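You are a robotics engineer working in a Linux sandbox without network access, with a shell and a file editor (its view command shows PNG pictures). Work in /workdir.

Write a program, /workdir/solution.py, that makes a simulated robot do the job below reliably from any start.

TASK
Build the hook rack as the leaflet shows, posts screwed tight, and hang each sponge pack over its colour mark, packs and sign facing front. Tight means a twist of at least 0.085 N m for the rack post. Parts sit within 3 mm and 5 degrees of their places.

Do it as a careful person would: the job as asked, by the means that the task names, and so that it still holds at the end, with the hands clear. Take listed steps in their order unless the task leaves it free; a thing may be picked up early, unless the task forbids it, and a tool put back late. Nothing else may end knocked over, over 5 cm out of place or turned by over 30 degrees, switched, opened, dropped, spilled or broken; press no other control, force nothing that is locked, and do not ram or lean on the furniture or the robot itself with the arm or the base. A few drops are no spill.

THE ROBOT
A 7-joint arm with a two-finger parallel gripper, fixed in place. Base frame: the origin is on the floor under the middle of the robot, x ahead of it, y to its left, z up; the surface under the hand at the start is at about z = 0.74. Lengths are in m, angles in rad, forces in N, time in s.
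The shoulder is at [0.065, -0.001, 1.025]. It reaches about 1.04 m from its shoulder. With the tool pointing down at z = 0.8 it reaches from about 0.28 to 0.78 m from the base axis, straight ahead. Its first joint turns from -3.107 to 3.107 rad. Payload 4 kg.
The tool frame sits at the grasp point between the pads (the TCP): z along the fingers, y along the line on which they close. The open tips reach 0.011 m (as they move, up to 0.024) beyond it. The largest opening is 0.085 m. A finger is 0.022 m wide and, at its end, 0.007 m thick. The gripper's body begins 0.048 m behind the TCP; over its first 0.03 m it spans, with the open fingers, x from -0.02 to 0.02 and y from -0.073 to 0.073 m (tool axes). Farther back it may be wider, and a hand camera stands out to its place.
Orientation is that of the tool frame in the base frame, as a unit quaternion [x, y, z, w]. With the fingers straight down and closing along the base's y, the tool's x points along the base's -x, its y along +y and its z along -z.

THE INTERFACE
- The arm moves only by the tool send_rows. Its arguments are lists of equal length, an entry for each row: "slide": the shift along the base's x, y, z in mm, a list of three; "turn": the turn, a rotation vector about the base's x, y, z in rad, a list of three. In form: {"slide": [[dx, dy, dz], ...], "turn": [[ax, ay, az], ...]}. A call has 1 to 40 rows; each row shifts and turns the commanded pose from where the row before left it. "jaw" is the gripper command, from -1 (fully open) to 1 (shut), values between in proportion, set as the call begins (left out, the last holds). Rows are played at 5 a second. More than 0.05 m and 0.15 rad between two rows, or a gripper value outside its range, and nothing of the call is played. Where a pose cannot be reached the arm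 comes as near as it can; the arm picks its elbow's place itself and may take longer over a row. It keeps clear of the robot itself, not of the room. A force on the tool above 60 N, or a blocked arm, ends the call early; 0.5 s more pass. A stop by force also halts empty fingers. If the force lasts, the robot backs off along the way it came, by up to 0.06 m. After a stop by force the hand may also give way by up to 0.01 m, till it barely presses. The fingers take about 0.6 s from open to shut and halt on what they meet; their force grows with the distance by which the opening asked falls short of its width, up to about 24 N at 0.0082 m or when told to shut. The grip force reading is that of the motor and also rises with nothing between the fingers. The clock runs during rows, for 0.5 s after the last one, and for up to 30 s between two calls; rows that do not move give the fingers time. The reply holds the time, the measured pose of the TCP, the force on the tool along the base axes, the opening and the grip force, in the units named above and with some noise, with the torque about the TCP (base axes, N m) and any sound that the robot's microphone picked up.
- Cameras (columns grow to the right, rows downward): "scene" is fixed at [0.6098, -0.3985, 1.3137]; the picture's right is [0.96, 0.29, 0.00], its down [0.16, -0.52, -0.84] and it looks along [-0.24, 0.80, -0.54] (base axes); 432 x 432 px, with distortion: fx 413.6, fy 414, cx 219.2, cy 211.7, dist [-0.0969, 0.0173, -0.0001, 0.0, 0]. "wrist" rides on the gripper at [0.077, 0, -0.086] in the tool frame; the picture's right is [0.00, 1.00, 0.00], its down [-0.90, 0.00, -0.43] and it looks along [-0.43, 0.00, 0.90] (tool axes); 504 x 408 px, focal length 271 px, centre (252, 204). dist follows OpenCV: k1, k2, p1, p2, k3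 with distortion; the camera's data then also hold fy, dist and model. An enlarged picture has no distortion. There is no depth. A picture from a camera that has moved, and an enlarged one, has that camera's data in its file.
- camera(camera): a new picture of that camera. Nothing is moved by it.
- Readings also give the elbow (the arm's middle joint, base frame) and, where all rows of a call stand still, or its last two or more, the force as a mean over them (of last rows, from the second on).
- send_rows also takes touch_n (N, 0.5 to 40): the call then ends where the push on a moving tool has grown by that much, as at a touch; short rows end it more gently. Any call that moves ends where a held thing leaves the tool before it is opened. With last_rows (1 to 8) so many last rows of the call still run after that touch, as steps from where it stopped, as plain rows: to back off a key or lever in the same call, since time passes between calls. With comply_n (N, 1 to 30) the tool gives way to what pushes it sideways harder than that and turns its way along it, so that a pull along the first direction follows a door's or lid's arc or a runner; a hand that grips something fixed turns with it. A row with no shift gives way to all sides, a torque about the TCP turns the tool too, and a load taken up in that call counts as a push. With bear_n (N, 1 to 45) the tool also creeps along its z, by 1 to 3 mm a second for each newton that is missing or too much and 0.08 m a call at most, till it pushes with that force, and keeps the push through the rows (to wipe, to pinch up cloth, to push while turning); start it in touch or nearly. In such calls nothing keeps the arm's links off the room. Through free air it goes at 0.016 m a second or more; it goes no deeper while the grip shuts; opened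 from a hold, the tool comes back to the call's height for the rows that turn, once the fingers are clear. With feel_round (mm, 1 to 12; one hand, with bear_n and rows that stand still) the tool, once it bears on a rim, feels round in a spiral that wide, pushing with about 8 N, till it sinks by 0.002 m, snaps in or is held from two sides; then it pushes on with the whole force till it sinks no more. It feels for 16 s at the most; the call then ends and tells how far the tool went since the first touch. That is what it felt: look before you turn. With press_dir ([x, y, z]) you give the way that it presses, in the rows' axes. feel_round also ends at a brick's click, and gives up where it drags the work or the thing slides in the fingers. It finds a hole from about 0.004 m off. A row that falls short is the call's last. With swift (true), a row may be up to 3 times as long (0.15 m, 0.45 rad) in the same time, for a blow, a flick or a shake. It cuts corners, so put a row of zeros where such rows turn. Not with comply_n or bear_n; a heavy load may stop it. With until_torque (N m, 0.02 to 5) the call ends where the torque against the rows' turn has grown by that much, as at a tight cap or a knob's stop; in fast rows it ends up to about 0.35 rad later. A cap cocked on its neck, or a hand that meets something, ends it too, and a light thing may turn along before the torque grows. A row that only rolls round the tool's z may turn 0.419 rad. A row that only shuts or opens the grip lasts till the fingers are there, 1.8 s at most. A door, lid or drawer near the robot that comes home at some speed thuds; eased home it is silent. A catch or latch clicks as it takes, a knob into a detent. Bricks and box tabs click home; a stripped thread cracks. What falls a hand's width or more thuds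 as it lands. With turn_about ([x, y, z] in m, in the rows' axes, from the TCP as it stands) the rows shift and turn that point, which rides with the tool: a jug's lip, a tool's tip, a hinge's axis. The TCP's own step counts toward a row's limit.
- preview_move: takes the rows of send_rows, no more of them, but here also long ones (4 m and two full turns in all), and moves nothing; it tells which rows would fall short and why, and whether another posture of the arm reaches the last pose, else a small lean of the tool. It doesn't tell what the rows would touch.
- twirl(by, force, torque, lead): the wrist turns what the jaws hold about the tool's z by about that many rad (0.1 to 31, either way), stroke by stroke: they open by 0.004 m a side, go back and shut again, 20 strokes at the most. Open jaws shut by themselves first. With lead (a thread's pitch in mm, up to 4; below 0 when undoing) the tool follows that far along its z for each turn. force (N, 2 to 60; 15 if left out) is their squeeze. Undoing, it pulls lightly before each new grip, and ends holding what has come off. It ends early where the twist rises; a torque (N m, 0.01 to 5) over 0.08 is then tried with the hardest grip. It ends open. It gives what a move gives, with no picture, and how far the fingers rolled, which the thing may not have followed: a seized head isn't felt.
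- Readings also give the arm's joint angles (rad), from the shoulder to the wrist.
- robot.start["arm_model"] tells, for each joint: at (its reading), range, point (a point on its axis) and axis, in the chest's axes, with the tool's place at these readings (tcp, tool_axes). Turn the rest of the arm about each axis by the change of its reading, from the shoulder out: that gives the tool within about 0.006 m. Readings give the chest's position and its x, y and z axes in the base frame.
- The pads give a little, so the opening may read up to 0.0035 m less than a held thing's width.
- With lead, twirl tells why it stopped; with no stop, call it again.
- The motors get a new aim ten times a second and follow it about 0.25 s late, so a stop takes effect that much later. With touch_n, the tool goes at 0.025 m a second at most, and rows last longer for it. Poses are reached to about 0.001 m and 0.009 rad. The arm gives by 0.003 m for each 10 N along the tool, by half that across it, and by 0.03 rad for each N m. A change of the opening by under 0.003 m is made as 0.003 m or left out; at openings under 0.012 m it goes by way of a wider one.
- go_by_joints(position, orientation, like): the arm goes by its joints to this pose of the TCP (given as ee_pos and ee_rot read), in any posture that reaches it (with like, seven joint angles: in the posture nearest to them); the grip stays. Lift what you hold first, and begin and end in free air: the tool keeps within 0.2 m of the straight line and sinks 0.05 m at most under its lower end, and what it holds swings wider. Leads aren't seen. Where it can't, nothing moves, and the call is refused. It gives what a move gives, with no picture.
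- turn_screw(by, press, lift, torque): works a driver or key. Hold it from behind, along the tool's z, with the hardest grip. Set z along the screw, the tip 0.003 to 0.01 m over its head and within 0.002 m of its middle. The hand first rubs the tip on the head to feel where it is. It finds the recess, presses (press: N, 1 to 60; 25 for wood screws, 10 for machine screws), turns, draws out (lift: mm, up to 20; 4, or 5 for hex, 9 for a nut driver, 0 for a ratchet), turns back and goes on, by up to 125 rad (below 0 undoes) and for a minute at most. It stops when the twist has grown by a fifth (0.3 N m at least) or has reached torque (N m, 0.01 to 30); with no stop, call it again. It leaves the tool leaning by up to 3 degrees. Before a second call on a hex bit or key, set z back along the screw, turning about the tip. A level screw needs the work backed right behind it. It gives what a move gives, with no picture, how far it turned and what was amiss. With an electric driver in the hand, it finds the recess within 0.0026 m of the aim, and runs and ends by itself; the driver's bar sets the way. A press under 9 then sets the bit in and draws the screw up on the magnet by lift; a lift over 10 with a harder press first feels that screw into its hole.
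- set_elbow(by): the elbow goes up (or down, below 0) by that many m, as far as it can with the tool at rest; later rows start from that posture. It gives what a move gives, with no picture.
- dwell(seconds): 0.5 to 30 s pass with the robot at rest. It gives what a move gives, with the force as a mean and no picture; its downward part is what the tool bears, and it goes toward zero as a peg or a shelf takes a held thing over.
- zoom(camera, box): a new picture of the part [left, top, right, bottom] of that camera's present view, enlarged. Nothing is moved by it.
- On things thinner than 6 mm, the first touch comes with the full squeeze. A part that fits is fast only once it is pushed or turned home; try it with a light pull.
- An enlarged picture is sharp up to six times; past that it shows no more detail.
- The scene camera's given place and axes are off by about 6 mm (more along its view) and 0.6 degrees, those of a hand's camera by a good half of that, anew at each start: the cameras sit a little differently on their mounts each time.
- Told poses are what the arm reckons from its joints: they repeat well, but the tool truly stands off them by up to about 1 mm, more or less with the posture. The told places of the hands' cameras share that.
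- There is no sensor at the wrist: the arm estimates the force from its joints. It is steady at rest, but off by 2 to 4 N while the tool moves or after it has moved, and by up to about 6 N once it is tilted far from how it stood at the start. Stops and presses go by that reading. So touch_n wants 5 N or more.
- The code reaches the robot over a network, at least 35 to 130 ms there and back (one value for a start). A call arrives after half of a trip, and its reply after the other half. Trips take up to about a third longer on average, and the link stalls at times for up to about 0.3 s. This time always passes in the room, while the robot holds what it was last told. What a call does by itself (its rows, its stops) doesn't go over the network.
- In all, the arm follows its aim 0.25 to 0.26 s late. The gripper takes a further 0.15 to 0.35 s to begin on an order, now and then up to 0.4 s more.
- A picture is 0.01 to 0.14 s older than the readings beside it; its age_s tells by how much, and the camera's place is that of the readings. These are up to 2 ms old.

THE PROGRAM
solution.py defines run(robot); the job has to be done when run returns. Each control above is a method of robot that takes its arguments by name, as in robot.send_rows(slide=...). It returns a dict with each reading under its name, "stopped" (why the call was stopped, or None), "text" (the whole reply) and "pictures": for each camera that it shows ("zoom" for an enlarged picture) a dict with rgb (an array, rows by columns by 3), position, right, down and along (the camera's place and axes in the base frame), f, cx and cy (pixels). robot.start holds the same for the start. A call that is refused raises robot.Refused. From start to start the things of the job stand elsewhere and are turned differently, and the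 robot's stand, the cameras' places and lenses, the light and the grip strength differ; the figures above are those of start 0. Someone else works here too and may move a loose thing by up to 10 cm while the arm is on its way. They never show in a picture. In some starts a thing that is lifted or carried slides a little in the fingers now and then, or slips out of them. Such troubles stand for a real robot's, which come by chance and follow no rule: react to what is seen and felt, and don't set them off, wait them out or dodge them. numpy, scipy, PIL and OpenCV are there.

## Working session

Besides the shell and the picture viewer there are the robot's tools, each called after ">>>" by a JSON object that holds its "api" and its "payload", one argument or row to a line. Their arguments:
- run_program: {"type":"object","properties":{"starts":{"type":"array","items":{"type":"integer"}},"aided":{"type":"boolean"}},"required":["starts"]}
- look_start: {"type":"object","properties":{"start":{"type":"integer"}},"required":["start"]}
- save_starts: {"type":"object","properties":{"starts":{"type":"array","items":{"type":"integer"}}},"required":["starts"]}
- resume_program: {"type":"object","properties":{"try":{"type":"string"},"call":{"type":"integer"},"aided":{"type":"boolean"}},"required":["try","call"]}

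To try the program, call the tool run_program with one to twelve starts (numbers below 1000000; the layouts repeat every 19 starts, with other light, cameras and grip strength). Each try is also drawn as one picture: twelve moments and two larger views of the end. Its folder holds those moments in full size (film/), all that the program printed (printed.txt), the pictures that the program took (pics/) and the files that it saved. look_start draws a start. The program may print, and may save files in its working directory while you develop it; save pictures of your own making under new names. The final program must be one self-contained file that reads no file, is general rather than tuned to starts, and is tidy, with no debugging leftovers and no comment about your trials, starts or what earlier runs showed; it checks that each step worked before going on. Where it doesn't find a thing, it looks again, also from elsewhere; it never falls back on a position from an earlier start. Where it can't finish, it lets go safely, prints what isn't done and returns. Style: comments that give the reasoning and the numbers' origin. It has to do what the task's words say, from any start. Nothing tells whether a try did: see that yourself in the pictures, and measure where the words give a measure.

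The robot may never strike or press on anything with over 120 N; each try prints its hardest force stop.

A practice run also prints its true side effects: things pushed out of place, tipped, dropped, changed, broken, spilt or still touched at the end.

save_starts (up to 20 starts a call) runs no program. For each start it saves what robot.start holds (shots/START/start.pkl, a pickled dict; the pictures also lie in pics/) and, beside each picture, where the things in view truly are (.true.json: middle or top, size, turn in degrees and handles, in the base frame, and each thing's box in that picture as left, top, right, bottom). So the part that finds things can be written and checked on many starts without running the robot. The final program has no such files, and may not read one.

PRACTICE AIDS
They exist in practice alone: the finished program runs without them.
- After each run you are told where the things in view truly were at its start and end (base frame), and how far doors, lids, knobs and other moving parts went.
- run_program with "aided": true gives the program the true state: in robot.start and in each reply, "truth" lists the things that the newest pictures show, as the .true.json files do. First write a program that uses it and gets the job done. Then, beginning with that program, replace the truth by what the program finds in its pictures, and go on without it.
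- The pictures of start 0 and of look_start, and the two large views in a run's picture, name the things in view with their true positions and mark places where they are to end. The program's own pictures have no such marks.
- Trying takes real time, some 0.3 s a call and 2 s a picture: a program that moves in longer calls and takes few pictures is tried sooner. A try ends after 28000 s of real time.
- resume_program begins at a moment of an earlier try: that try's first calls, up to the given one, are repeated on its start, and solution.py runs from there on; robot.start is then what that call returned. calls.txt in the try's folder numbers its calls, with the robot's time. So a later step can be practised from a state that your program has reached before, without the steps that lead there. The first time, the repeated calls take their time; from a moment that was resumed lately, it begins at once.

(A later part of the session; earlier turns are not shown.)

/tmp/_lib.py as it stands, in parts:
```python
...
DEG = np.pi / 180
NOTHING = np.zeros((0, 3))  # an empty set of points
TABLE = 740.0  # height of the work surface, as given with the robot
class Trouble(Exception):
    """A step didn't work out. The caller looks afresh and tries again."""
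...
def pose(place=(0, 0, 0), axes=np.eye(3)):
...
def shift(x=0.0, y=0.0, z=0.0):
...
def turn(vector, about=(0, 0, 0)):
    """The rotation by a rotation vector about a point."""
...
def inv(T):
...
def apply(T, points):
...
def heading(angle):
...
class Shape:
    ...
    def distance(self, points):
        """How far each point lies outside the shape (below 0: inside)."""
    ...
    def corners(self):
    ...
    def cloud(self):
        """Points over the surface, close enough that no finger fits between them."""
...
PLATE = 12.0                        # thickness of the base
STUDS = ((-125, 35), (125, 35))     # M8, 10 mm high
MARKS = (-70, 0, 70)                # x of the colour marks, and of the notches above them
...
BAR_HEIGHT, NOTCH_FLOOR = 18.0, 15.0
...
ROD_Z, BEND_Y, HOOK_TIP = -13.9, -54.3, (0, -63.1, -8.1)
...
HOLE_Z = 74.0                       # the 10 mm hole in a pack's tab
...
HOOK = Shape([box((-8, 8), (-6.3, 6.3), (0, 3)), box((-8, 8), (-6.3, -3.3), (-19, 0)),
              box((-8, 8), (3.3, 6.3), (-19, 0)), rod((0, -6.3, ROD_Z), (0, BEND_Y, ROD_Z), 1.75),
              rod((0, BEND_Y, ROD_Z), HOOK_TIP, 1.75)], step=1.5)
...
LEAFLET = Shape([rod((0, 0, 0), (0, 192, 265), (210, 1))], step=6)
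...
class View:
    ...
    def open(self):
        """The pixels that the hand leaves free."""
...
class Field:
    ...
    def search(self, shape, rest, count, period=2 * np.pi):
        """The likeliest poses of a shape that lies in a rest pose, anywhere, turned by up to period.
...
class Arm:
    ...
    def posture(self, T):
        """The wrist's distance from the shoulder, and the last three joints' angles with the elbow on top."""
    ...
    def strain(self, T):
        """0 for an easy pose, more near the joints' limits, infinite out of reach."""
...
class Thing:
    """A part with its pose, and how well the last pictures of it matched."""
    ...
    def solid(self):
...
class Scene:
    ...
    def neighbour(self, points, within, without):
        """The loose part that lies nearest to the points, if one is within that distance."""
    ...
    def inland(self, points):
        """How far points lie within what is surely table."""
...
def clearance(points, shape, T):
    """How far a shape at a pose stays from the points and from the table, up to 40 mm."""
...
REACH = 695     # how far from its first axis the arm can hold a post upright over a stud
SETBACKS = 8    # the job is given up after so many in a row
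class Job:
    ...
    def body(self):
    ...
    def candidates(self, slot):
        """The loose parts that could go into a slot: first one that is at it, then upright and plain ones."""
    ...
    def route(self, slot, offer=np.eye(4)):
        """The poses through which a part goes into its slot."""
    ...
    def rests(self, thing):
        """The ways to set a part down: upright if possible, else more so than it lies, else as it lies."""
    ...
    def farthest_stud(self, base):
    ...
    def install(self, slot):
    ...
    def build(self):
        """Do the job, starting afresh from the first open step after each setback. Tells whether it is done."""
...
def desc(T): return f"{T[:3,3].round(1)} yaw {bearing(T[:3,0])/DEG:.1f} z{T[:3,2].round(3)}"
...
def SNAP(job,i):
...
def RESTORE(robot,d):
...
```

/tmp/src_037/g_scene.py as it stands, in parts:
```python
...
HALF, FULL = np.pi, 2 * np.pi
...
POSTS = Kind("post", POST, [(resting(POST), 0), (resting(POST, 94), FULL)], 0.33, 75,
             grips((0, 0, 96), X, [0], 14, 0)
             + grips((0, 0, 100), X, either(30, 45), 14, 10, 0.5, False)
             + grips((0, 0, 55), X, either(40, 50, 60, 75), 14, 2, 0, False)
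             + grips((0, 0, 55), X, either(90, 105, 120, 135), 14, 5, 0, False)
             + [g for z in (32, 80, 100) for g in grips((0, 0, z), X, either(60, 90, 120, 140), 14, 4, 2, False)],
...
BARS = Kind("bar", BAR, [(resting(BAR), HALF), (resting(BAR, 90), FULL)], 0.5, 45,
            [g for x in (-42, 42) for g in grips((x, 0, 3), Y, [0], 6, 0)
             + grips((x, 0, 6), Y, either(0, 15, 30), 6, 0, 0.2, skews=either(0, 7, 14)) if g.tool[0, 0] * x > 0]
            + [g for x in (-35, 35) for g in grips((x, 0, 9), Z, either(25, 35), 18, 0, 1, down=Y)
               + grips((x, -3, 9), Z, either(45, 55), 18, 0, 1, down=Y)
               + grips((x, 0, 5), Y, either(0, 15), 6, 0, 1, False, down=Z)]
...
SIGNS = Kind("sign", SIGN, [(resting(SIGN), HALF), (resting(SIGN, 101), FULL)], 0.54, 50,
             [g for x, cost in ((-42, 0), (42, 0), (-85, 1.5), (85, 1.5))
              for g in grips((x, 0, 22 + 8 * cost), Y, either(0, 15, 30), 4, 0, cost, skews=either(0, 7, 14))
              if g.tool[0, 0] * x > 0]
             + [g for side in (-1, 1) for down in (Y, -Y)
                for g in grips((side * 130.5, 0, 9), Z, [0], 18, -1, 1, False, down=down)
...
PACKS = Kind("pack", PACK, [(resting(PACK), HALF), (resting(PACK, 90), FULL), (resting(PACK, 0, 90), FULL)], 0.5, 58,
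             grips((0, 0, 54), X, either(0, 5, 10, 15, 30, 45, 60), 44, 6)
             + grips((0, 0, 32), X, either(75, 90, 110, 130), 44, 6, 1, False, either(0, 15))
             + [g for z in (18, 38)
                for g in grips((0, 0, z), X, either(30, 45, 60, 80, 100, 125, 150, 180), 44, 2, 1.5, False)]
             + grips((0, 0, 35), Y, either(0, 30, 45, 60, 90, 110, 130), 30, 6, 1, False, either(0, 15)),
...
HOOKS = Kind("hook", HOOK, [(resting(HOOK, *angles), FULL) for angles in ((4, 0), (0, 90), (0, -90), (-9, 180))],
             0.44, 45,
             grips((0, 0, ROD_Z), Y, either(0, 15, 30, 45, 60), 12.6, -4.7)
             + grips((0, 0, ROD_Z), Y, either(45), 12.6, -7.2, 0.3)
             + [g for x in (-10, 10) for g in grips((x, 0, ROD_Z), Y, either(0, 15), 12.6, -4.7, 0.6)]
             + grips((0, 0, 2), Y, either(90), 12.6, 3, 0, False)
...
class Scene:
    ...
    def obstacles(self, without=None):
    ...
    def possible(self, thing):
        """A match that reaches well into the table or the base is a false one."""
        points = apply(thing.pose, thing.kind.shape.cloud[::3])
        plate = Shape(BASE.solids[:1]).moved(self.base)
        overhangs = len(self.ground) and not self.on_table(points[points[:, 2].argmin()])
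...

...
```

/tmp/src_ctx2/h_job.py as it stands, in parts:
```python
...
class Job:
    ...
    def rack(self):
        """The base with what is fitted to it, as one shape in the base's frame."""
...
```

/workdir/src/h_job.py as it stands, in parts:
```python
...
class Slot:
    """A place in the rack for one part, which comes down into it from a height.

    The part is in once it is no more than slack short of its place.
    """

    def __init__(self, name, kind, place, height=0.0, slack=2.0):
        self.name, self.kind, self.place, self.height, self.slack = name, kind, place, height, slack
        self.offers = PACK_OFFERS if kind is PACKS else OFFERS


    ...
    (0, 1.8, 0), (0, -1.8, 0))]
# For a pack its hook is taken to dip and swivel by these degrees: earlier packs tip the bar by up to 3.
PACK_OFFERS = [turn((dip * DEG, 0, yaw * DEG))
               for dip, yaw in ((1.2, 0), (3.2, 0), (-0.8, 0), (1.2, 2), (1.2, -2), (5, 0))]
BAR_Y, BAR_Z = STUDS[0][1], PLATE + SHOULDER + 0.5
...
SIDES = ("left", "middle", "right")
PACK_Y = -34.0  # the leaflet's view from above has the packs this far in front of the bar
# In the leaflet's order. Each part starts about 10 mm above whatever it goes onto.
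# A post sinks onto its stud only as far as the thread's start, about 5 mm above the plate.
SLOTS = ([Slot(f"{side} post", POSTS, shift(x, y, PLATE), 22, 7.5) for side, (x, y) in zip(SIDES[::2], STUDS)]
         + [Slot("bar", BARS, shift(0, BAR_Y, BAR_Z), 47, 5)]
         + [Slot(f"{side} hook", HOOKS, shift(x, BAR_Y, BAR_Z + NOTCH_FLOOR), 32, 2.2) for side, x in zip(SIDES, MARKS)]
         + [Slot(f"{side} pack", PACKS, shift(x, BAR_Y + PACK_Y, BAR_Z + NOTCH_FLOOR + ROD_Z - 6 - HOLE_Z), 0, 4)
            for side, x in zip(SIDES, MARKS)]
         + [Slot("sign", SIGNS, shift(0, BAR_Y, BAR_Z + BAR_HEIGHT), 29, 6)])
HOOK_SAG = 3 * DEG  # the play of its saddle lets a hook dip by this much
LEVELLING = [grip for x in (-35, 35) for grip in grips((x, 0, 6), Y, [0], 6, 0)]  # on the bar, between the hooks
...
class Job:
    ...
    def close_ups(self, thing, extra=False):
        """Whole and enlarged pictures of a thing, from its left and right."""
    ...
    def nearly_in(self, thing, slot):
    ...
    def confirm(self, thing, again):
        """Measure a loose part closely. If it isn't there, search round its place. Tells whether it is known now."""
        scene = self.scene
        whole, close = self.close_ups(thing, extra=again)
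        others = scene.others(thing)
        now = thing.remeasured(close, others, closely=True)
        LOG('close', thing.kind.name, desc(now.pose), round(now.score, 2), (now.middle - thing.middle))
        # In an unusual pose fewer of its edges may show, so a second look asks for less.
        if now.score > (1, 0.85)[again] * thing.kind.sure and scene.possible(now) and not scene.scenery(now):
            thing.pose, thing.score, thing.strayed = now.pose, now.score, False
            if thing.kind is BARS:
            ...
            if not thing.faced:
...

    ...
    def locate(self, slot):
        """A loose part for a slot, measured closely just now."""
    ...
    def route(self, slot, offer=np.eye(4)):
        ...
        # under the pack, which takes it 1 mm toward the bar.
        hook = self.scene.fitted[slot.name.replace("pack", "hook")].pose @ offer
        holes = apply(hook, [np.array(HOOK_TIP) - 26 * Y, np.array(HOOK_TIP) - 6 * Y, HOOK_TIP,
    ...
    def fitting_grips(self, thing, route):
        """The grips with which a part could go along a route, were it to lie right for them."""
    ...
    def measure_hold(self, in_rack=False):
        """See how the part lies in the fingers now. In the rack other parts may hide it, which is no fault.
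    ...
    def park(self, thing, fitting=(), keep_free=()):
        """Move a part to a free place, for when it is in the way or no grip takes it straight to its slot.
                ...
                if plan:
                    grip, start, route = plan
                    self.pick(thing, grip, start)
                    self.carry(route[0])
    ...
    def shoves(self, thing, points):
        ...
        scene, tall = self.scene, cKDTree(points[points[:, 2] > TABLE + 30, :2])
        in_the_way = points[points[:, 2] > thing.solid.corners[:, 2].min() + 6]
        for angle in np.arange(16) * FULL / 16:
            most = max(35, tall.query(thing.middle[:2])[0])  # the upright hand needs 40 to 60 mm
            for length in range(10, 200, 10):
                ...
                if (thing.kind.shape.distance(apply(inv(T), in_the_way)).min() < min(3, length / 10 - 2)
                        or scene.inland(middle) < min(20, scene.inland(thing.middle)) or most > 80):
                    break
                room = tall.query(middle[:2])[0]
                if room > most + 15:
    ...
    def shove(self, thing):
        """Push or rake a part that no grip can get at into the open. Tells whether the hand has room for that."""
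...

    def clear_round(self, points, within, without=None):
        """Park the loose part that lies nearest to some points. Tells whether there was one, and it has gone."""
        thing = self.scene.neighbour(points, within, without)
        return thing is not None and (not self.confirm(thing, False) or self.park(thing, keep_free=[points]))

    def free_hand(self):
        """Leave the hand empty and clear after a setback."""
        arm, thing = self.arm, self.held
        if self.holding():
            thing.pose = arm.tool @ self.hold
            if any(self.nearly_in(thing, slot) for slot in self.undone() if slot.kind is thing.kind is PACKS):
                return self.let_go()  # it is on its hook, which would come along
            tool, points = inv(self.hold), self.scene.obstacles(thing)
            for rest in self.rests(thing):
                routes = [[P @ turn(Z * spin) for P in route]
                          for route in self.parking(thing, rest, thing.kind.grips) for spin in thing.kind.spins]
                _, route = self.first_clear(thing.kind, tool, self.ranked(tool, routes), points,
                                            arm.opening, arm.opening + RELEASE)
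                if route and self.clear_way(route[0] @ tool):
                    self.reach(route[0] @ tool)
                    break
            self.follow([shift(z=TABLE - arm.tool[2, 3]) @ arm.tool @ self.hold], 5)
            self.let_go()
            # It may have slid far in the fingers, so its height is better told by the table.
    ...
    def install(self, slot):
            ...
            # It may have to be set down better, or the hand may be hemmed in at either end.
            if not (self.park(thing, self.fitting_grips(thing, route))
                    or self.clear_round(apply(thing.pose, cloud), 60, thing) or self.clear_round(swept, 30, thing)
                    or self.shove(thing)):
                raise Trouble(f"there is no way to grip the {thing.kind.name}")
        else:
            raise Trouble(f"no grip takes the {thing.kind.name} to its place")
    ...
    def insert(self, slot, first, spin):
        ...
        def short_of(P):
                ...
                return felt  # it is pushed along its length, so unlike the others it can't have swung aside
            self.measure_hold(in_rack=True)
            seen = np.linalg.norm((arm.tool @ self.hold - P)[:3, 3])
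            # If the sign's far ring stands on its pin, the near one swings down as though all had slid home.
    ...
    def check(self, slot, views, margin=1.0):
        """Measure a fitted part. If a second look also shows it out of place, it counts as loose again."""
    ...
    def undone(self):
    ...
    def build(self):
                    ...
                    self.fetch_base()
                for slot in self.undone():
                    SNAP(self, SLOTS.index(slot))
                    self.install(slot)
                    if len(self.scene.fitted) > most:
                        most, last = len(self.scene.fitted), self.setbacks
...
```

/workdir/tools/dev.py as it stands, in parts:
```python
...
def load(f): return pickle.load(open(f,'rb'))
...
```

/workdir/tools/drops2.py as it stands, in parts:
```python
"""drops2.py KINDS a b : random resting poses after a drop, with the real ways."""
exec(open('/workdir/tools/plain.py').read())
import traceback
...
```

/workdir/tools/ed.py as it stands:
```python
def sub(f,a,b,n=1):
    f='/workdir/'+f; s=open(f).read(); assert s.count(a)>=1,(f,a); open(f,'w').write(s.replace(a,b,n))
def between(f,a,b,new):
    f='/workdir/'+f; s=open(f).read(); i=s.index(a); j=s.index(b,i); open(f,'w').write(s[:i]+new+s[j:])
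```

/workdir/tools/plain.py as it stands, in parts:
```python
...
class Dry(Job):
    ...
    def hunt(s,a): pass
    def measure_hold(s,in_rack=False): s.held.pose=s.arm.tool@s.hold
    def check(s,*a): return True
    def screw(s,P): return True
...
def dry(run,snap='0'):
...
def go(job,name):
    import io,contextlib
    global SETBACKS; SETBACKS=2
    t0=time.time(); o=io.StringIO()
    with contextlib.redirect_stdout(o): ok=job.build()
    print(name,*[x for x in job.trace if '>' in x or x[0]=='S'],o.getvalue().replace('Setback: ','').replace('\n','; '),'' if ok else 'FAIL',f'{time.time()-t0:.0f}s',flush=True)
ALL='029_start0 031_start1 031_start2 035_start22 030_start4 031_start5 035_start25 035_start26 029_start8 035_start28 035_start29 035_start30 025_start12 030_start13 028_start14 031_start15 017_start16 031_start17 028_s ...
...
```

```bash
cd /workdir && python3 - <<'E'
import glob,re,collections,numpy as np
C=collections.Counter(); n=0
for f in sorted(glob.glob('runs/0[234]*/log.txt')):
    t=open(f).read()
    if 'INJECT' in t or 'SNAP 0 0' not in t: continue
    n+=1; L=t.split('\n'); trouble=False; parked=False
    for a in L:
        if 'TROUBLE' in a: C[re.sub(r'row \d+','',a.split('TROUBLE ')[1])[:60]]+=1; trouble=True
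        if ' SNAP ' in a: parked=False
        if 'plan' in a and 'False' in a: parked=True
        m=re.search(r'close (\w+).* (\d\.\d+) \[(.*)\]$',a)
        if m and not trouble and not parked:
            d=np.linalg.norm([float(x) for x in m.group(3).split()])
            if d>6 or float(m.group(2))<0.3: print(f.split('/')[1],a.split()[0],m.group(1),m.group(2),round(d))
print(n,C)
E
```

```text
037_start110 [148] bar 0.33 8
037_start110 [157] bar 0.43 44
037_start110 [277] bar 0.23 5
037_start110 [325] bar 0.31 58
037_start110 [352] bar 0.24 6
037_start110 [407] bar 0.28 7
037_start110 [465] bar 0.3 119
038_start112 [117] post 0.45 11
038_start112 [126] post 0.26 3
045_start231 [238] hook 0.15 12
40 Counter({'the arm stopped: stopped in : the held thing left the tool; ': 20, 'no clear way for the hand ': 5, 'there is no clear way for the hand ': 4, "the sign isn't in its place ": 3, "there is no way to grip the pack ['install']": 3, 'no grip takes the hook to its place ': 2, "no bar is to be found ['install', 'locate']": 2, "the left pack isn't in its place ['install']": 2, 'there is no way to grip the post ': 1, "the sign doesn't lie in the fingers as it should ": 1, "the bar isn't in its place ": 1, "the post doesn't lie in the fingers as it should ": 1, 'the arm fell short of a pose ': 1, "the bar isn't where it was ": 1})
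```

```bash
cd /workdir && grep -E "stock|close hook" runs/045_start231/log.txt | cut -c1-330; grep -E "^\[(1[0-3][0-9]|6[0-9]|5[0-9])\] (stock|close)" runs/038_start112/log.txt | cut -c1-330
```

```text
[60] stock sign371,294,767:0.75 bar317,209,750:0.72 pack171,366,786:0.74 pack201,438,786:0.68 pack239,498,786:0.68 post583,178,819:0.67 post673,169,819:0.66 holder504,48,760:0.65 hook487,36,771:0.60 hook459,72,771:0.58 hook709,302,759:0.43
[167] close hook [509.4  52.5 780.7] yaw -53.1 z[-0.05 -0.02  1.  ] 0.64 [ 0.06 -0.55  0.16]
[198] close hook [482.4  88.3 780.8] yaw -53.2 z[-0.06 -0.02  1.  ] 0.63 [ 0.34 -0.61  0.33]
[229] close hook [704.2 275.5 772.9] yaw -143.2 z[-0.92  0.11  0.38] 0.4 [ 1.98 -0.2   1.26]
[229] stock sign371,294,767:0.75 pack171,366,786:0.74 pack201,438,786:0.68 pack239,498,786:0.68 holder504,48,760:0.65 hook750,304,773:0.54
[238] close hook [727.1 284.2 790.2] yaw 134.4 z[0.37 0.42 0.83] 0.15 [-8.57 -7.29 -5.16]
[238] stock sign371,294,767:0.75 pack171,366,786:0.74 pack201,438,786:0.68 pack239,498,786:0.68 holder504,48,760:0.65
[275] stock sign371,293,767:0.77 pack171,366,786:0.73 pack201,438,786:0.68 pack239,498,785:0.70 holder503,49,761:0.76 hook521,-13,762:0.54
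[284] close hook [518.2  14.5 771.9] yaw 7.2 z[ 0.02 -0.1   0.99] 0.63 [ 0.21 -0.52 -0.67]
[293] close hook [518.3  14.5 771.9] yaw 7.2 z[ 0.01 -0.1   0.99] 0.65 [0.1  0.   0.09]
[56] stock sign404,300,766:0.77 bar330,286,749:0.73 pack184,398,785:0.75 pack332,539,785:0.74 pack296,488,785:0.69 post698,293,818:0.67 post676,228,750:0.33 holder574,129,760:0.68 hook557,117,770:0.59 hook584,80,770:0.58 hook491,178,745:0.54
[62] close post [697.9 292.5 739.7] yaw 46.1 z[0. 0. 1.] 0.56 [ 0.   -0.01 -0.11]
[69] closed 13.700000000000001 23.4 [ 1.1 -0.8  2.8]
[117] close post [756.2 215.7 746.5] yaw -99.6 z[-0.98  0.16 -0.08] 0.45 [  3.14   0.35 -10.09]
[117] stock sign404,300,766:0.77 bar330,286,749:0.73 pack184,398,785:0.75 pack332,539,785:0.74 pack296,488,785:0.69 holder574,129,759:0.82 hook558,117,771:0.58 hook584,80,770:0.58 hook491,178,745:0.54 post676,230,761:0.40
[126] close post [748.5 222.2 788.4] yaw -91.3 z[-0.94  0.07 -0.35] 0.26 [-0.49 -2.62 -0.07]
[126] stock sign404,300,766:0.77 bar330,286,749:0.73 pack184,398,785:0.75 pack332,539,785:0.74 pack296,488,785:0.69 holder574,129,760:0.83 hook557,117,770:0.59 hook584,80,771:0.61 hook492,178,746:0.57 post676,226,750:0.36
[135] close post [753.2 212.3 755.5] yaw -98.7 z[-0.98  0.15 -0.07] 0.53 [ 0.07 -1.32 -0.5 ]
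```

```bash
cd /workdir && python3 - <<'E'
exec(open('/workdir/tools/ed.py').read())
sub('src/h_job.py','''            self.measure_hold(in_rack=True)
            seen =''','''            hold = self.hold
            self.measure_hold(in_rack=True)
            if self.hold is hold and not first:
                return np.inf  # it wasn't recognised, so it has struck something and swung far
            seen =''')
sub('src/h_job.py','''        scene = self.scene
        for _ in range(6):
            thing = self.locate(slot)
''','''        scene = self.scene
        # A hook lies loose on the bar, so it may have moved since it was fitted.
        if slot.hook and not self.check(slot.hook, self.close_ups(scene.fitted[slot.hook.name])[1], 1.6):
            raise Trouble(f"the {slot.hook.name} is no longer in its place")
        for _ in range(6):
            thing = self.locate(slot)
''')
sub('src/h_job.py','''    The part is in once it is no more than slack short of its place.
    """

    def __init__(self, name, kind, place, height=0.0, slack=2.0):
        self.name, self.kind, self.place, self.height, self.slack = name, kind, place, height, slack
''','''    The part is in once it is no more than slack short of its place. hook is the slot of what a pack hangs on.
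    """

    def __init__(self, name, kind, place, height, slack, hook=None):
        self.name, self.kind, self.place, self.height, self.slack, self.hook = name, kind, place, height, slack, hook
''')
between('src/h_job.py',"# In the leaflet's order. Each part","HOOK_SAG =",'''# In the leaflet's order. Each part starts about 10 mm above whatever it goes onto.
# A post sinks onto its stud only as far as the thread's start, about 5 mm above the plate.
SLOTS = [Slot(f"{side} post", POSTS, shift(x, y, PLATE), 22, 7.5) for side, (x, y) in zip(SIDES[::2], STUDS)]
SLOTS += [Slot("bar", BARS, shift(0, BAR_Y, BAR_Z), 47, 5)]
SLOTS += [Slot(f"{side} hook", HOOKS, shift(x, BAR_Y, BAR_Z + NOTCH_FLOOR), 32, 2.2) for side, x in zip(SIDES, MARKS)]
SLOTS += [Slot(f"{side} pack", PACKS, hook.place @ shift(0, PACK_Y, ROD_Z - 6 - HOLE_Z), 0, 4, hook)
          for side, hook in zip(SIDES, SLOTS[-3:])]
SLOTS += [Slot("sign", SIGNS, shift(0, BAR_Y, BAR_Z + BAR_HEIGHT), 29, 6)]
''')
sub('src/h_job.py','self.scene.fitted[slot.name.replace("pack", "hook")].pose','self.scene.fitted[slot.hook.name].pose')
sub('src/h_job.py','''# For a pack its hook is taken to dip and swivel by these degrees: earlier packs tip the bar by up to 3.''','''# For a pack its hook is taken to dip and swivel by these degrees more than it was seen to.''')
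sub('src/h_job.py','((1.2, 0), (3.2, 0), (-0.8, 0), (1.2, 2), (1.2, -2), (5, 0))','((0.4, 0), (2.4, 0), (-1.6, 0), (0.4, 2), (0.4, -2), (4.4, 0))')
sub('src/g_scene.py','''        """A match that reaches well into the table or the base is a false one."""
        points = apply(thing.pose, thing.kind.shape.cloud[::3])
''','''        """A match that reaches well into the table or the base, or lies in the leaflet's sheet, is a false one."""
        points = apply(thing.pose, thing.kind.shape.cloud[::3])
        if np.mean(LEAFLET.distance(apply(inv(self.leaflet), points)) < 3) > 0.2:
            return False
''')
E
grep -n "SLOTS = " -B3 -A8 src/h_job.py; python3 - <<'E'
exec(open('/workdir/tools/dev.py').read())
job=RESTORE(None,load('/workdir/runs/045_start231/snap0.pkl')); sc=job.scene
for t in sc.loose:
    if t.kind is HOOKS: print(t.middle,np.quantile(LEAFLET.distance(apply(inv(sc.leaflet)@t.pose,HOOK.cloud)),[0,.1,.2,.3,.5,1]))
# a real part against the leaflet's foot
for k in (HOOKS,POSTS,BARS,SIGNS,PACKS):
    w=0
    for rest,_ in k.rests:
        for yaw in np.arange(24)*FULL/24:
            c=apply(turn(Z*yaw)@rest,k.shape.cloud[::3]); y=-300
            while LEAFLET.distance(c+y*Y).min()>-1: y+=max(.5,LEAFLET.distance(c+y*Y).min()); 
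            w=max(w,np.mean(LEAFLET.distance(c+y*Y)<3)) if y<100 else w
    print(k.name,w)
E
```

```text
26-PACK_Y = -34.0  # the leaflet's view from above has the packs this far in front of the bar
27-# In the leaflet's order. Each part starts about 10 mm above whatever it goes onto.
28-# A post sinks onto its stud only as far as the thread's start, about 5 mm above the plate.
29:SLOTS = [Slot(f"{side} post", POSTS, shift(x, y, PLATE), 22, 7.5) for side, (x, y) in zip(SIDES[::2], STUDS)]
30-SLOTS += [Slot("bar", BARS, shift(0, BAR_Y, BAR_Z), 47, 5)]
31-SLOTS += [Slot(f"{side} hook", HOOKS, shift(x, BAR_Y, BAR_Z + NOTCH_FLOOR), 32, 2.2) for side, x in zip(SIDES, MARKS)]
32-SLOTS += [Slot(f"{side} pack", PACKS, hook.place @ shift(0, PACK_Y, ROD_Z - 6 - HOLE_Z), 0, 4, hook)
33-          for side, hook in zip(SIDES, SLOTS[-3:])]
34-SLOTS += [Slot("sign", SIGNS, shift(0, BAR_Y, BAR_Z + BAR_HEIGHT), 29, 6)]
35-HOOK_SAG = 3 * DEG  # the play of its saddle lets a hook dip by this much
36-LEVELLING = [grip for x in (-35, 35) for grip in grips((x, 0, 6), Y, [0], 6, 0)]  # on the bar, between the hooks
37-DRAW = 2.5      # the rings' play of 0.7 mm, and what the arm gives under about 3 N
[486.6   35.91 771.06] [263.89 267.43 269.4  271.4  276.83 335.12]
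[459.38  71.81 770.8 ] [259.19 261.85 263.02 265.28 271.4  330.22]
[709.01 302.22 759.43] [-1.    1.2   2.44  4.65 11.32 45.05]
hook 0
post 0
bar 0
sign 0
pack 0<stdin>:11: RuntimeWarning: invalid value encountered in multiply
```

```bash
cd /workdir && sed -i 's/points)) < 3) > 0.2:/points)) < 3.5) > 0.2:/' src/g_scene.py && cat > tools/drops3.py <<'E'
"""drops3.py KINDS a b : parts that have dropped under the rack."""
exec(open('/workdir/tools/plain.py').read())
import traceback,io,contextlib
def case(seed,names):
    rng=np.random.default_rng(seed); job=dry(ALL[int(rng.integers(1,19))]); sc=job.scene
    B=sc.base; far=job.farthest_stud(B)
    if far>REACH: sc.base=B=B@shift(y=-(far-REACH+25))
    idx=rng.choice([i for i,s in enumerate(SLOTS) if s.kind.name in names])
    for slot in SLOTS[:idx]:
        t=job.candidates(slot)[0]; sc.loose.remove(t); sc.fitted[slot.name]=t; t.pose=job.route(slot)[-1]@(turn(X*3*DEG) if slot.kind is HOOKS else np.eye(4))
    slot=SLOTS[idx]; t=job.candidates(slot)[0]; b=apply(job.route(slot)[-1],t.kind.middle); pts=sc.obstacles(t)
    for _ in range(300):
        p=b+rng.normal(size=3)*22-15*B[:3,1]
        rest=t.kind.rests[rng.integers(0,len(t.kind.rests))][0]
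        rest=shift(*-apply(rest,t.kind.middle)[:2])@rest
        if t.kind is PACKS and rng.random()<.5: rest=rest@turn(Z*HALF)
        P=pose((*p[:2],TABLE+PLATE))@turn(Z*rng.uniform(0,FULL))@rest
        if (np.abs(apply(inv(B),p)[:2])<(135,50)).all() and t.kind.shape.distance(apply(inv(shift(z=1.5)@P),pts)).min()>0.8: break
    t.pose=P
    return job,slot,t
class Stop(Exception): pass
if sys.argv[0].endswith('drops3.py'):
    names=sys.argv[1].split(','); bad=0; SETBACKS=3
    for seed in (range(int(sys.argv[2]),int(sys.argv[3])) if ',' not in sys.argv[2] else eval(sys.argv[2])):
        t0=time.time(); job,slot,t=case(seed,names); where=apply(inv(job.scene.base),t.middle).round().astype(int); tilt=np.degrees(np.arccos(t.pose[2,2]))
        facing='away' if (job.scene.base[:3,3]-job.arm.shoulder)@job.scene.base[:3,1]<0 else ''
        job.undone=lambda: [s for s in SLOTS[:SLOTS.index(slot)+1] if s.name not in job.scene.fitted]; job.finish=lambda:None
        o=io.StringIO()
        with contextlib.redirect_stdout(o): ok=job.build()
        bad+=not ok
        if not ok or len(sys.argv)>4: print(seed,slot.name,facing,where,round(tilt),*job.trace,'|'.join(x[9:34] for x in o.getvalue().split('\n')),'' if ok else 'FAIL',f'{time.time()-t0:.0f}s',flush=True)
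    print(names,'failed',bad)
E
export OMP_NUM_THREADS=1 OPENBLAS_NUM_THREADS=1; (timeout 570 python3 tools/drops3.py pack 0 15 v > /tmp/p1.txt 2>&1 &) ; timeout 570 python3 tools/drops3.py pack 15 30 v > /tmp/p2.txt 2>&1; sleep 3; cat /tmp/p1.txt /tmp/p2.txt
```

```text
0 middle pack away [  8 -26  57] 0 there is no way to grip t|there is no way to grip t|there is no way to grip t| FAIL 85s
1 middle pack  [ 9  3 57] 0 there is no way to grip t|there is no way to grip t|there is no way to grip t| FAIL 67s
2 left pack away [-63  -1  27] 90 there is no way to grip t|there is no way to grip t|there is no way to grip t| FAIL 79s
3 left pack  [-120  -42   57] 0 pa0>0 pa0 pa0 pa0 the left pack won't go on|the left pack won't go on|the left pack won't go on| FAIL 9s
4 right pack  [39  6 27] 90 si0>0 S100 pa10>90 pa60 pa0 pa0 the right pack won't go o|the right pack won't go o|the right pack won't go o| FAIL 84s
5 right pack  [ 56 -40  34] 90 si0>0 S60 pa45>0 pa0 pa0 pa0 the right pack won't go o|the right pack won't go o|the right pack won't go o| FAIL 48s
6 middle pack  [ 66 -31  27] 90 si0>0 S70 pa30>0 pa0 pa0 pa0 the middle pack won't go |the middle pack won't go |the middle pack won't go | FAIL 66s
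7 middle pack  [  9 -13  57] 0 pa45>0 pa0 pa0 pa0 the middle pack won't go |the middle pack won't go |the middle pack won't go | FAIL 9s
8 left pack  [-85  21  34] 90 S70 pa6 pa6 pa6 there is no clear way for|there is no clear way for|there is no clear way for| FAIL 83s
15 right pack  [102 -30  27] 90 pa15>90 pa60 pa0 pa0 the right pack won't go o|the right pack won't go o|the right pack won't go o| FAIL 17s
16 middle pack away [ 14 -37  57] 0 there is no way to grip t|there is no way to grip t|there is no way to grip t| FAIL 73s
17 right pack  [ 84 -16  58] 0 pa30 pa0 pa0 the right pack won't go o|the right pack won't go o|the right pack won't go o| FAIL 9s
18 middle pack  [-29 -16  34] 90 there is no way to grip t|there is no way to grip t|there is no way to grip t| FAIL 71s
19 middle pack  [10  8 27] 90 there is no way to grip t|there is no way to grip t|there is no way to grip t| FAIL 73s
20 left pack  [-66  26  57] 0 there is no way to grip t|there is no way to grip t|there is no way to grip t| FAIL 65s
21 right pack  [121 -18  57] 0 pa10 pa0 pa0 the right pack won't go o|the right pack won't go o|the right pack won't go o| FAIL 7s
22 middle pack  [23  3 27] 90 si0>0 S100 there is no way to grip t|there is no way to grip t|there is no way to grip t| FAIL 90s
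23 right pack away [ 66 -17  57] 0 there is no way to grip t|there is no way to grip t|there is no way to grip t| FAIL 89s
24 left pack  [-47 -28  27] 90 S90 pa32>0 pa0 pa0 pa0 the left pack won't go on|the left pack won't go on|the left pack won't go on| FAIL 27s
```

```bash
cd /workdir && python3 - <<'E'
exec(open('/workdir/tools/ed.py').read())
sub('tools/plain.py','s.held.pose=s.arm.tool@s.hold\n','s.hold=s.hold.copy(); s.held.pose=s.arm.tool@s.hold\n')
sub('src/h_job.py','''            if not (self.park(thing, self.fitting_grips(thing, route))
                    or self.clear_round(apply(thing.pose, cloud), 60, thing) or self.clear_round(swept, 30, thing)
                    or self.shove(thing)):
                raise Trouble(f"there is no way to grip the {thing.kind.name}")
''','''            fitting = self.fitting_grips(thing, route)
            if self.park(thing, fitting):
                continue
            if self.uncover(thing, fitting):
                raise Trouble(f"the {thing.kind.name} lay under hooks, which had to come off")
            if not (self.clear_round(apply(thing.pose, cloud), 60, thing) or self.clear_round(swept, 30, thing)
                    or self.shove(thing)):
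                raise Trouble(f"there is no way to grip the {thing.kind.name}")
''')
sub('src/h_job.py','''    def free_hand(self):
''','''    def uncover(self, thing, fitting):
        """Get a part out from under the hooks that are still bare. Tells whether any was taken off for that."""
        scene = self.scene
        bare = {slot.hook: np.linalg.norm((scene.fitted[slot.hook.name].middle - thing.middle)[:2])
                for slot in self.undone() if slot.hook and slot.hook.name in scene.fitted}
        above = [slot for slot in sorted(bare, key=bare.get)
                 if bare[slot] < 100 and not scene.neighbour(scene.fitted[slot.name].solid.corners, 15, None)]
        for slot in above:
            hook = scene.fitted.pop(slot.name)
            scene.loose.append(hook)
            if (self.confirm(hook, False) and self.park(hook, self.fitting_grips(hook, self.route(slot)))
                    and self.park(thing, fitting)):
                return True
        if above:
            self.shove(thing)
        return bool(above)

    def free_hand(self):
''')
E
export OMP_NUM_THREADS=1 OPENBLAS_NUM_THREADS=1; (timeout 570 python3 tools/drops3.py pack 0,1,2,4,5,6,8 15 v > /tmp/p1.txt 2>&1 &) ; timeout 570 python3 tools/drops3.py pack 16,18,19,20,22,23,24 30 v > /tmp/p2.txt 2>&1; sleep 3; cat /tmp/p1.txt /tmp/p2.txt
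```

```text
0 middle pack away [  8 -26  57] 0 ho3>4 pa15>0 ho16 pa5 the pack lay under hooks,|  37s
1 middle pack  [ 9  3 57] 0 ho3>4 ho4 ho0>4 ho4 ho0>4 ho4 ho0>4 the pack lay under hooks,|the pack lay under hooks,|the pack lay under hooks,|the pack lay under hooks,| FAIL 192s
2 left pack away [-63  -1  27] 90 ho3>4 S40 ho4 ho0>4 ho4 ho0>4 ho4 ho0>4 the pack lay under hooks,|the pack lay under hooks,|the pack lay under hooks,|the pack lay under hooks,| FAIL 187s
16 middle pack away [ 14 -37  57] 0 ho3>4 pa0>0 ho4 pa0 the pack lay under hooks,|  24s
18 middle pack  [-29 -16  34] 90 ho3>4 ho4 ho0>4 ho4 ho0>4 ho4 ho0>4 the pack lay under hooks,|the pack lay under hooks,|the pack lay under hooks,|the pack lay under hooks,| FAIL 216s
19 middle pack  [10  8 27] 90 ho3>4 ho4 ho0>4 ho4 ho0>4 ho4 ho0>4 the pack lay under hooks,|the pack lay under hooks,|the pack lay under hooks,|the pack lay under hooks,| FAIL 189s
```

```bash
cd /workdir && python3 - <<'E'
exec(open('/workdir/tools/ed.py').read())
sub('tools/drops3.py',"        job.undone=lambda: [s for s in SLOTS[:SLOTS.index(slot)+1] if s.name not in job.scene.fitted]; job.finish","        job.install=lambda s: SLOTS.index(s)<=SLOTS.index(slot) and Job.install(job,s); job.finish")
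sub('tools/drops3.py',"SETBACKS=3","SETBACKS=2")
E
export OMP_NUM_THREADS=1 OPENBLAS_NUM_THREADS=1; (timeout 570 python3 tools/drops3.py pack 1,2,4,5,6,8 15 v > /tmp/p1.txt 2>&1 &) ; timeout 570 python3 tools/drops3.py pack 18,19,20,22,23,24 30 v > /tmp/p2.txt 2>&1; sleep 3; cat /tmp/p1.txt /tmp/p2.txt
```

```text
1 middle pack  [ 9  3 57] 0 ho3>4 ho3>4 ho4 ho4 ho0>4 ho0>4 ho4 ho4 ho0>4 ho0>4 the pack lay under hooks,|the pack lay under hooks,|the pack lay under hooks,| FAIL 279s
2 left pack away [-63  -1  27] 90 ho3>4 ho3>4 S40 ho4 ho4 ho0>4 ho0>4 pa20>90 ho4 ho4 pa45>0 pa10 the pack lay under hooks,|the pack lay under hooks,|  145s
18 middle pack  [-29 -16  34] 90 ho3>4 ho4 ho0>4 ho4 ho0>4 the pack lay under hooks,|the pack lay under hooks,|the pack lay under hooks,| FAIL 168s
19 middle pack  [10  8 27] 90 ho3>4 ho3>4 ho4 ho4 ho0>4 ho0>4 ho4 ho4 ho0>4 ho0>4 the pack lay under hooks,|the pack lay under hooks,|the pack lay under hooks,| FAIL 313s
20 left pack  [-66  26  57] 0 ho3>4 ho3>4 S90 ho4 ho4 pa10 the pack lay under hooks,|  79s
```

```bash
cd /workdir && python3 - <<'E'
exec(open('/workdir/tools/ed.py').read())
between('src/h_job.py','    def clear_round(self, points, within','    def free_hand(self):','''    def clear_round(self, points, within, without=None):
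        """Park the loose part that lies nearest to some points. Tells whether there was one, and it has gone."""
        thing = self.scene.neighbour(points, within, without)
        margin = [points[::len(points) // 30] + by * heading(angle)
                  for by in range(within - 12, 0, -40) for angle in np.arange(10) * FULL / 10]
        return thing is not None and (not self.confirm(thing, False) or self.park(thing, keep_free=[points, *margin]))

    def uncover(self, thing):
        """Take off and park the nearest bare hook above a part. Tells whether there was one."""
        scene = self.scene
        hooks = {slot.hook: scene.fitted[slot.hook.name]
                 for slot in self.undone() if slot.hook and slot.hook.name in scene.fitted}
        aside = {slot: np.linalg.norm((hook.middle - thing.middle)[:2])
                 for slot, hook in hooks.items() if not scene.neighbour(apply(hook.pose, HOOK.cloud), 8, None)}
        slot = min(aside, key=aside.get, default=None)
        if slot is None or aside[slot] > 100:
            return False
        scene.loose.append(scene.fitted.pop(slot.name))
        if self.confirm(hooks[slot], False):
            self.park(hooks[slot], self.fitting_grips(hooks[slot], self.route(slot)))
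        return True

''')
between('src/h_job.py','        for _ in range(6):\n            thing = self.locate(slot)','        grip, start, route = plan\n        spin =','''        for _ in range(10):
            thing = self.locate(slot)
            # A part that is on already, but not in its place, needs only the route's last step.
            first = -2 if self.nearly_in(thing, slot) else 0
            route = self.route(slot)[first:]
            here, *way = (apply(P, thing.kind.shape.cloud[::4]) for P in [thing.pose, *route])
            if self.clear_round(np.vstack(way), 4, thing):  # another part lies in its way
                continue
            due = slot is self.undone()[0]  # else hooks have come off to get at it, and go on again first
            plan = due and self.plan(thing, [route], True)
            if plan:
                break
            # It may have to be set down better, or the hand may be hemmed in at either end.
            if self.park(thing, self.fitting_grips(thing, route)):
                if not due:
                    return
            elif not (self.uncover(thing) or self.clear_round(here, 60, thing)
                      or self.clear_round(np.vstack(way), 30, thing) or self.shove(thing)
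                      or self.clear_round(here, 140, thing)):
                raise Trouble(f"there is no way to grip the {thing.kind.name}")
        else:
            raise Trouble(f"no grip takes the {thing.kind.name} to its place")
''')
sub('src/h_job.py','''        hook = self.scene.fitted[slot.hook.name].pose @ offer
''','''        hook = self.scene.fitted.get(slot.hook.name, Thing(HOOKS, self.scene.base @ slot.hook.place)).pose @ offer
''')
sub('src/h_job.py','''                for slot in self.undone():
                    SNAP(self, SLOTS.index(slot))
                    self.install(slot)
''','''                while self.undone():
                    SNAP(self, SLOTS.index(self.undone()[0]))
                    self.install(self.undone()[0])
''')
sub('tools/drops3.py',"        job.install=lambda s: SLOTS.index(s)<=SLOTS.index(slot) and Job.install(job,s); job.finish","        job.undone=lambda: [] if slot.name in job.scene.fitted else Job.undone(job); job.finish")
E
export OMP_NUM_THREADS=1 OPENBLAS_NUM_THREADS=1; (timeout 570 python3 tools/drops3.py pack 1,2,4,5,6,8 15 v > /tmp/p1.txt 2>&1 &) ; timeout 570 python3 tools/drops3.py pack 18,19,20,22,23,24 30 v > /tmp/p2.txt 2>&1; sleep 3; cat /tmp/p1.txt /tmp/p2.txt
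```

```text
1 middle pack  [ 9  3 57] 0 ho3>4 ho3>4 si0>0 S70 pa8>0 ho4 ho4 pa0   149s
2 left pack away [-63  -1  27] 90 ho3>4 ho3>4 S40 pa20>90 ho4 ho4 pa45>0 pa10   95s
4 right pack  [39  6 27] 90 ho3>4 si0>0 S90 ho4 ho15>4 ho4 ho15>4 there is no way to grip t|there is no way to grip t|there is no way to grip t| FAIL 186s
5 right pack  [ 56 -40  34] 90 ho3>4 pa0>90 ho4 pa45>0 pa0   37s
6 middle pack  [ 66 -31  27] 90 ho3>4 pa15>90 ho4 pa45>0 pa5   45s
18 middle pack  [-29 -16  34] 90 ho3>4 si0>0 S130 pa0>90 ho4 pa45>0 pa0   122s
19 middle pack  [10  8 27] 90 ho3>4 ho3>4 si0>0 S90 pa0 ho4 ho4 pa0 pa0 there is no clear way for|there is no clear way for|there is no clear way for| FAIL 220s
20 left pack  [-66  26  57] 0 ho3>4 ho3>4 S90 pa10>0 ho4 ho16 pa0   85s
22 middle pack  [23  3 27] 90 ho3>4 ho3>4 si0>0 S30 pa60>0 ho4 ho4 pa0   96s
```

```bash
cd /workdir && cat > /tmp/w3.py <<'E'
import sys
exec(open('/workdir/tools/drops3.py').read())
seed=int(sys.argv[1]); job,slot,t=case(seed,['pack']); a=job.arm; sc=job.scene
_cw=Job.clear_way
def cw(s,goal,hazards=NOTHING):
    r=_cw(s,goal,hazards)
    if r is None:
        pts=sc.obstacles(s.held); body=s.body()
        for n,T in (('here',a.tool),('goal',goal)):
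            print(n,apply(inv(sc.base),T[:3,3]),T[:3,2]@sc.base[:3,:3],np.array(a.posture(T)),a.strain(T),'clear',[round(clearance(pts,body,shift(z=h)@T),1) for h in range(0,240,20)],'strain',[round(a.strain(shift(z=h)@T),1) for h in range(0,240,40)])
        pickle.dump((a.tool,goal,s.hold,a.opening,[(x.kind.name,x.pose,x is s.held) for x in sc.loose],list(sc.fitted),a.reply),open(f'/tmp/cw{seed}.pkl','wb'))
    return r
Job.clear_way=cw
try:
    for _ in range(5):
        if slot.name not in sc.fitted: job.install(job.undone()[0])
except Trouble as e: print(e,[f.name for f in traceback.extract_tb(e.__traceback__)][2:])
print(job.trace,[(x.kind.name,apply(inv(sc.base),x.middle).round()) for x in sc.loose],desc(inv(sc.base)@t.pose),apply(inv(sc.base),a.shoulder))
E
export OMP_NUM_THREADS=1 OPENBLAS_NUM_THREADS=1; (python3 /tmp/w3.py 4 > /tmp/p1.txt 2>&1; python3 /tmp/w3.py 8 >> /tmp/p1.txt 2>&1) & python3 /tmp/w3.py 19 > /tmp/p2.txt 2>&1; wait; cat /tmp/p1.txt /tmp/p2.txt | sed 's/np.float64//g;s/array//g'
```

```text
there is no way to grip the pack []
['ho3>4', 'si0>0', 'S90'] [('sign', ([-191., -152.,   27.])), ('pack', ([63., 92., 15.])), ('holder', ([257., -61.,  20.])), ('hook', ([-199.,  -10.,   10.]))] [ 78.25 134.58  15.35] yaw 160.49 z[-0.33 -0.94  0.  ] [ -58.74 -634.36  285.47]
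here [-65.35 100.34  73.14] [-0.01 -0.1  -1.  ] [712.26  -0.02   1.51  -0.16] 0.7419778244395274 clear [(16.7), (32.7), (16.0), (7.2), (5.2), (4.4), (16.4), (34.8), 40, 40, 40, 40] strain [(0.7), (1.0), inf, inf, inf, inf]
goal [-184.81  -89.02   88.19] [-0.1   0.01 -1.  ] [514.92  -0.13   0.8   -1.86] 0.0 clear [(27.8), (31.0), 40, 40, 40, 40, 40, 40, 40, 40, 40, 40] strain [0.0, 0.0, 0.0, 0.0, 0.0, 0.0]
there is no clear way for the hand ['park', 'carry', 'travel']
['ho3>4', 'ho3>4', 'S70', 'pa6'] [('sign', ([ -78., -126.,   26.])), ('pack', ([-161., -222.,   45.])), ('pack', ([-229.,   95.,   45.])), ('pack', ([-66.,  89.,  56.])), ('holder', ([256., -99.,  20.])), ('hook', ([216.,  26.,  10.])), ('hook', ([ 117., -110.,   10.]))] [-62.51 133.29  52.03] yaw 84.86 z[-0.09 -0.99  0.1 ] [  -8.81 -572.97  285.17]
here [ 54.49 100.03  60.8 ] [-0.  0. -1.] [718.36  -0.     1.44  -0.54] 0.9453970765401626 clear [(7.2), (10.9), (15.4), (18.3), (8.5), (4.8), (14.2), (33.4), 40, 40, 40, 40] strain [(0.9), inf, inf, inf, inf, inf]
goal [  10.38 -105.17   75.82] [-0.  0. -1.] [515.53   0.     0.81  -1.11] 0.0 clear [(28.8), 40, 40, 40, 40, 40, 40, 40, 40, 40, 40, 40] strain [0.0, 0.0, 0.0, 0.0, 0.0, 0.0]
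there is no clear way for the hand ['park', 'carry', 'travel']
['ho3>4', 'ho3>4', 'si0>0', 'S90', 'pa0'] [('sign', ([-197.,  -41.,   26.])), ('pack', ([47., 89., 45.])), ('pack', ([-236., -138.,   44.])), ('holder', ([ 227., -150.,   19.])), ('hook', ([  98., -101.,    9.])), ('hook', ([234., -18.,   9.]))] [ 73.2  125.99  44.65] yaw -35.78 z[-0.58 -0.81  0.  ] [  -8.22 -610.46  284.66]
```

```bash
cd /workdir && python3 - <<'E'
exec(open('/workdir/tools/ed.py').read())
sub('src/h_job.py','''        in_the_way = points[points[:, 2] > thing.solid.corners[:, 2].min() + 6]
''','''        in_the_way = points[points[:, 2] > thing.solid.corners[:, 2].min() + 6]
        farthest = max(REACH - 40, np.linalg.norm((thing.middle - self.arm.shoulder)[:2]))
''')
sub('src/h_job.py','''                        or scene.inland(middle) < min(20, scene.inland(thing.middle)) or most > 80):
''','''                        or scene.inland(middle) < min(20, scene.inland(thing.middle)) or most > 80
                        or np.linalg.norm((middle - self.arm.shoulder)[:2]) > farthest):
''')
E
export OMP_NUM_THREADS=1 OPENBLAS_NUM_THREADS=1; (timeout 570 python3 tools/drops3.py pack 4,8,9,10,11,12 15 v > /tmp/p1.txt 2>&1 &) ; timeout 570 python3 tools/drops3.py pack 19,23,25,26,27,28 30 v > /tmp/p2.txt 2>&1; sleep 3; cat /tmp/p1.txt /tmp/p2.txt
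```

```text
4 right pack  [39  6 27] 90 ho3>4 si0>0 ho4 ho15>4 ho4 ho15>4 there is no way to grip t|there is no way to grip t|there is no way to grip t| FAIL 181s
19 middle pack  [10  8 27] 90 ho3>4 ho3>4 si0>0 S150 pa30>0 ho4 ho4 pa0   109s
23 right pack away [ 66 -17  57] 0 ho3>4 S120 pa19>0 ho4 pa0   63s
25 left pack away [-80  -9  57] 0 ho3>4 ho3>4 pa30>0 ho4 ho4 pa0   53s
26 middle pack away [ 71 -14  34] 90 ho3>4 pa15>90 ho4 pa45>0 pa5   47s
27 right pack away [ 77 -40  27] 90 pa20>90 pa45>0 pa0   15s
28 right pack  [ 76 -15  57] 0 ho3>4 pa15>0 ho4 pa0   26s
['pack'] failed 0
```

```bash
cd /workdir && awk '{d=$2-p; p=$2; if(d>11 && $4!="twirl") printf "%s:%s(%.0f) ",$1,$4,d}' runs/039_start115/calls.txt; echo; cat tools/raw.py; grep -E "plan|TROUBLE" runs/045_start115/log.txt | head -12 | cut -c1-220
```

```text
66:send_rows(25) 104:send_rows(11) 113:send_rows(12) 310:send_rows(14) 374:send_rows(11) 
"""Pictures of a tidy run, with the camera calibrated as the program did."""
exec(open('/workdir/tools/dev.py').read())
class Raw:
    def __init__(s,run,base):
        s.d=f'/workdir/runs/{run}/pics/'; s.names=sorted((os.path.basename(f)[:-4] for f in glob.glob(s.d+'*.png')),key=lambda n:int(n.split('_')[0]))
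        j=json.load(open(s.d+'000_wrist.json')); s.mount=np.eye(4)
        s.lens=pose((77,0,-86),frame(np.array([-0.4348,0,0.9005]),np.array([-0.9005,0,-0.4348])))
        z=[n for n in s.names if 'zoom' in n][:7]; V=[s.view(int(n.split('_')[0])) for n in z]
        s.mount,s.base,sc=calibrate(V[:6],V[6],pose((*base[:2],TABLE))@turn(Z*base[2]*DEG)); print('cal',s.mount[:3,3],desc(s.base),sc)
    def view(s,n,opening=85):
        f=s.d+[x for x in s.names if int(x.split('_')[0])==n and 'scene' not in x][0]
        v=View(dict(json.load(open(f+'.json')),rgb=cv2.imread(f+'.png')[:,:,::-1].copy()),s.mount,opening=opening); v.tool=v.told@inv(s.lens); return v
    def listing(s,a,b): print(*[n.split('_')[0]+n.split('_')[1][0] for n in s.names if a<=int(n.split('_')[0])<=b])
def full_rack(base):
    job=Job.__new__(Job); job.scene=sc=Scene(base); sc.leaflet=shift(3000,0,0); job.arm=type('A',(),{'reply':{'time_s':0}})
    for sl in SLOTS: sc.fitted[sl.name]=Thing(sl.kind,base@sl.place@turn(X*HOOK_SAG*(sl.kind is HOOKS)))
    return job
[71] plan post True 0.73 (14, 30, array([ 0.,  0., -1.]), array([704.21,   0.  ,   1.44,  -0.1 ]), array([581.36,  -0.  ,   1.06,   0.03]))
[103] plan post True inf None
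[103] plan post False inf None
[103] plan post False inf None
[103] plan post False inf None
[103] plan post False 3.73 (14, 30, array([ 0.  , -0.97,  0.26]), array([652.97,  -0.12,   0.93,   0.62]), array([651.02,   0.21,   1.12,  -1.84]))
[126] plan post True inf None
[126] plan post False 3.03 (14, 30, array([ 0.  , -0.77, -0.64]), array([666.85,  -0.76,   1.36,   2.15]), array([391.97,  -1.09,   0.98,  -0.31]))
[151] plan post True 0.03 (14, 30, array([ 0.,  0., -1.]), array([425.24,   0.  ,   0.74,  -0.07]), array([564.56,   0.  ,   1.02,   0.1 ]))
[183] plan bar True 1.91 (6, 22, array([ 0.,  0., -1.]), array([372.79,   0.  ,   0.4 ,  -1.05]), array([571.93,   0.  ,   1.09,  -1.42]))
[219] plan hook True 0.43 (12.6, 28.6, array([ 0.,  0., -1.]), array([521.04,  -0.08,   0.77,  -0.38]), array([577.33,   0.  ,   1.11,   1.77]))
[250] plan hook True 1.7 (12.6, 28.6, array([ 0.,  0., -1.]), array([596.59,  -0.05,   0.94,  -0.35]), array([568.47,   0.  ,   1.09,   1.64]))
```

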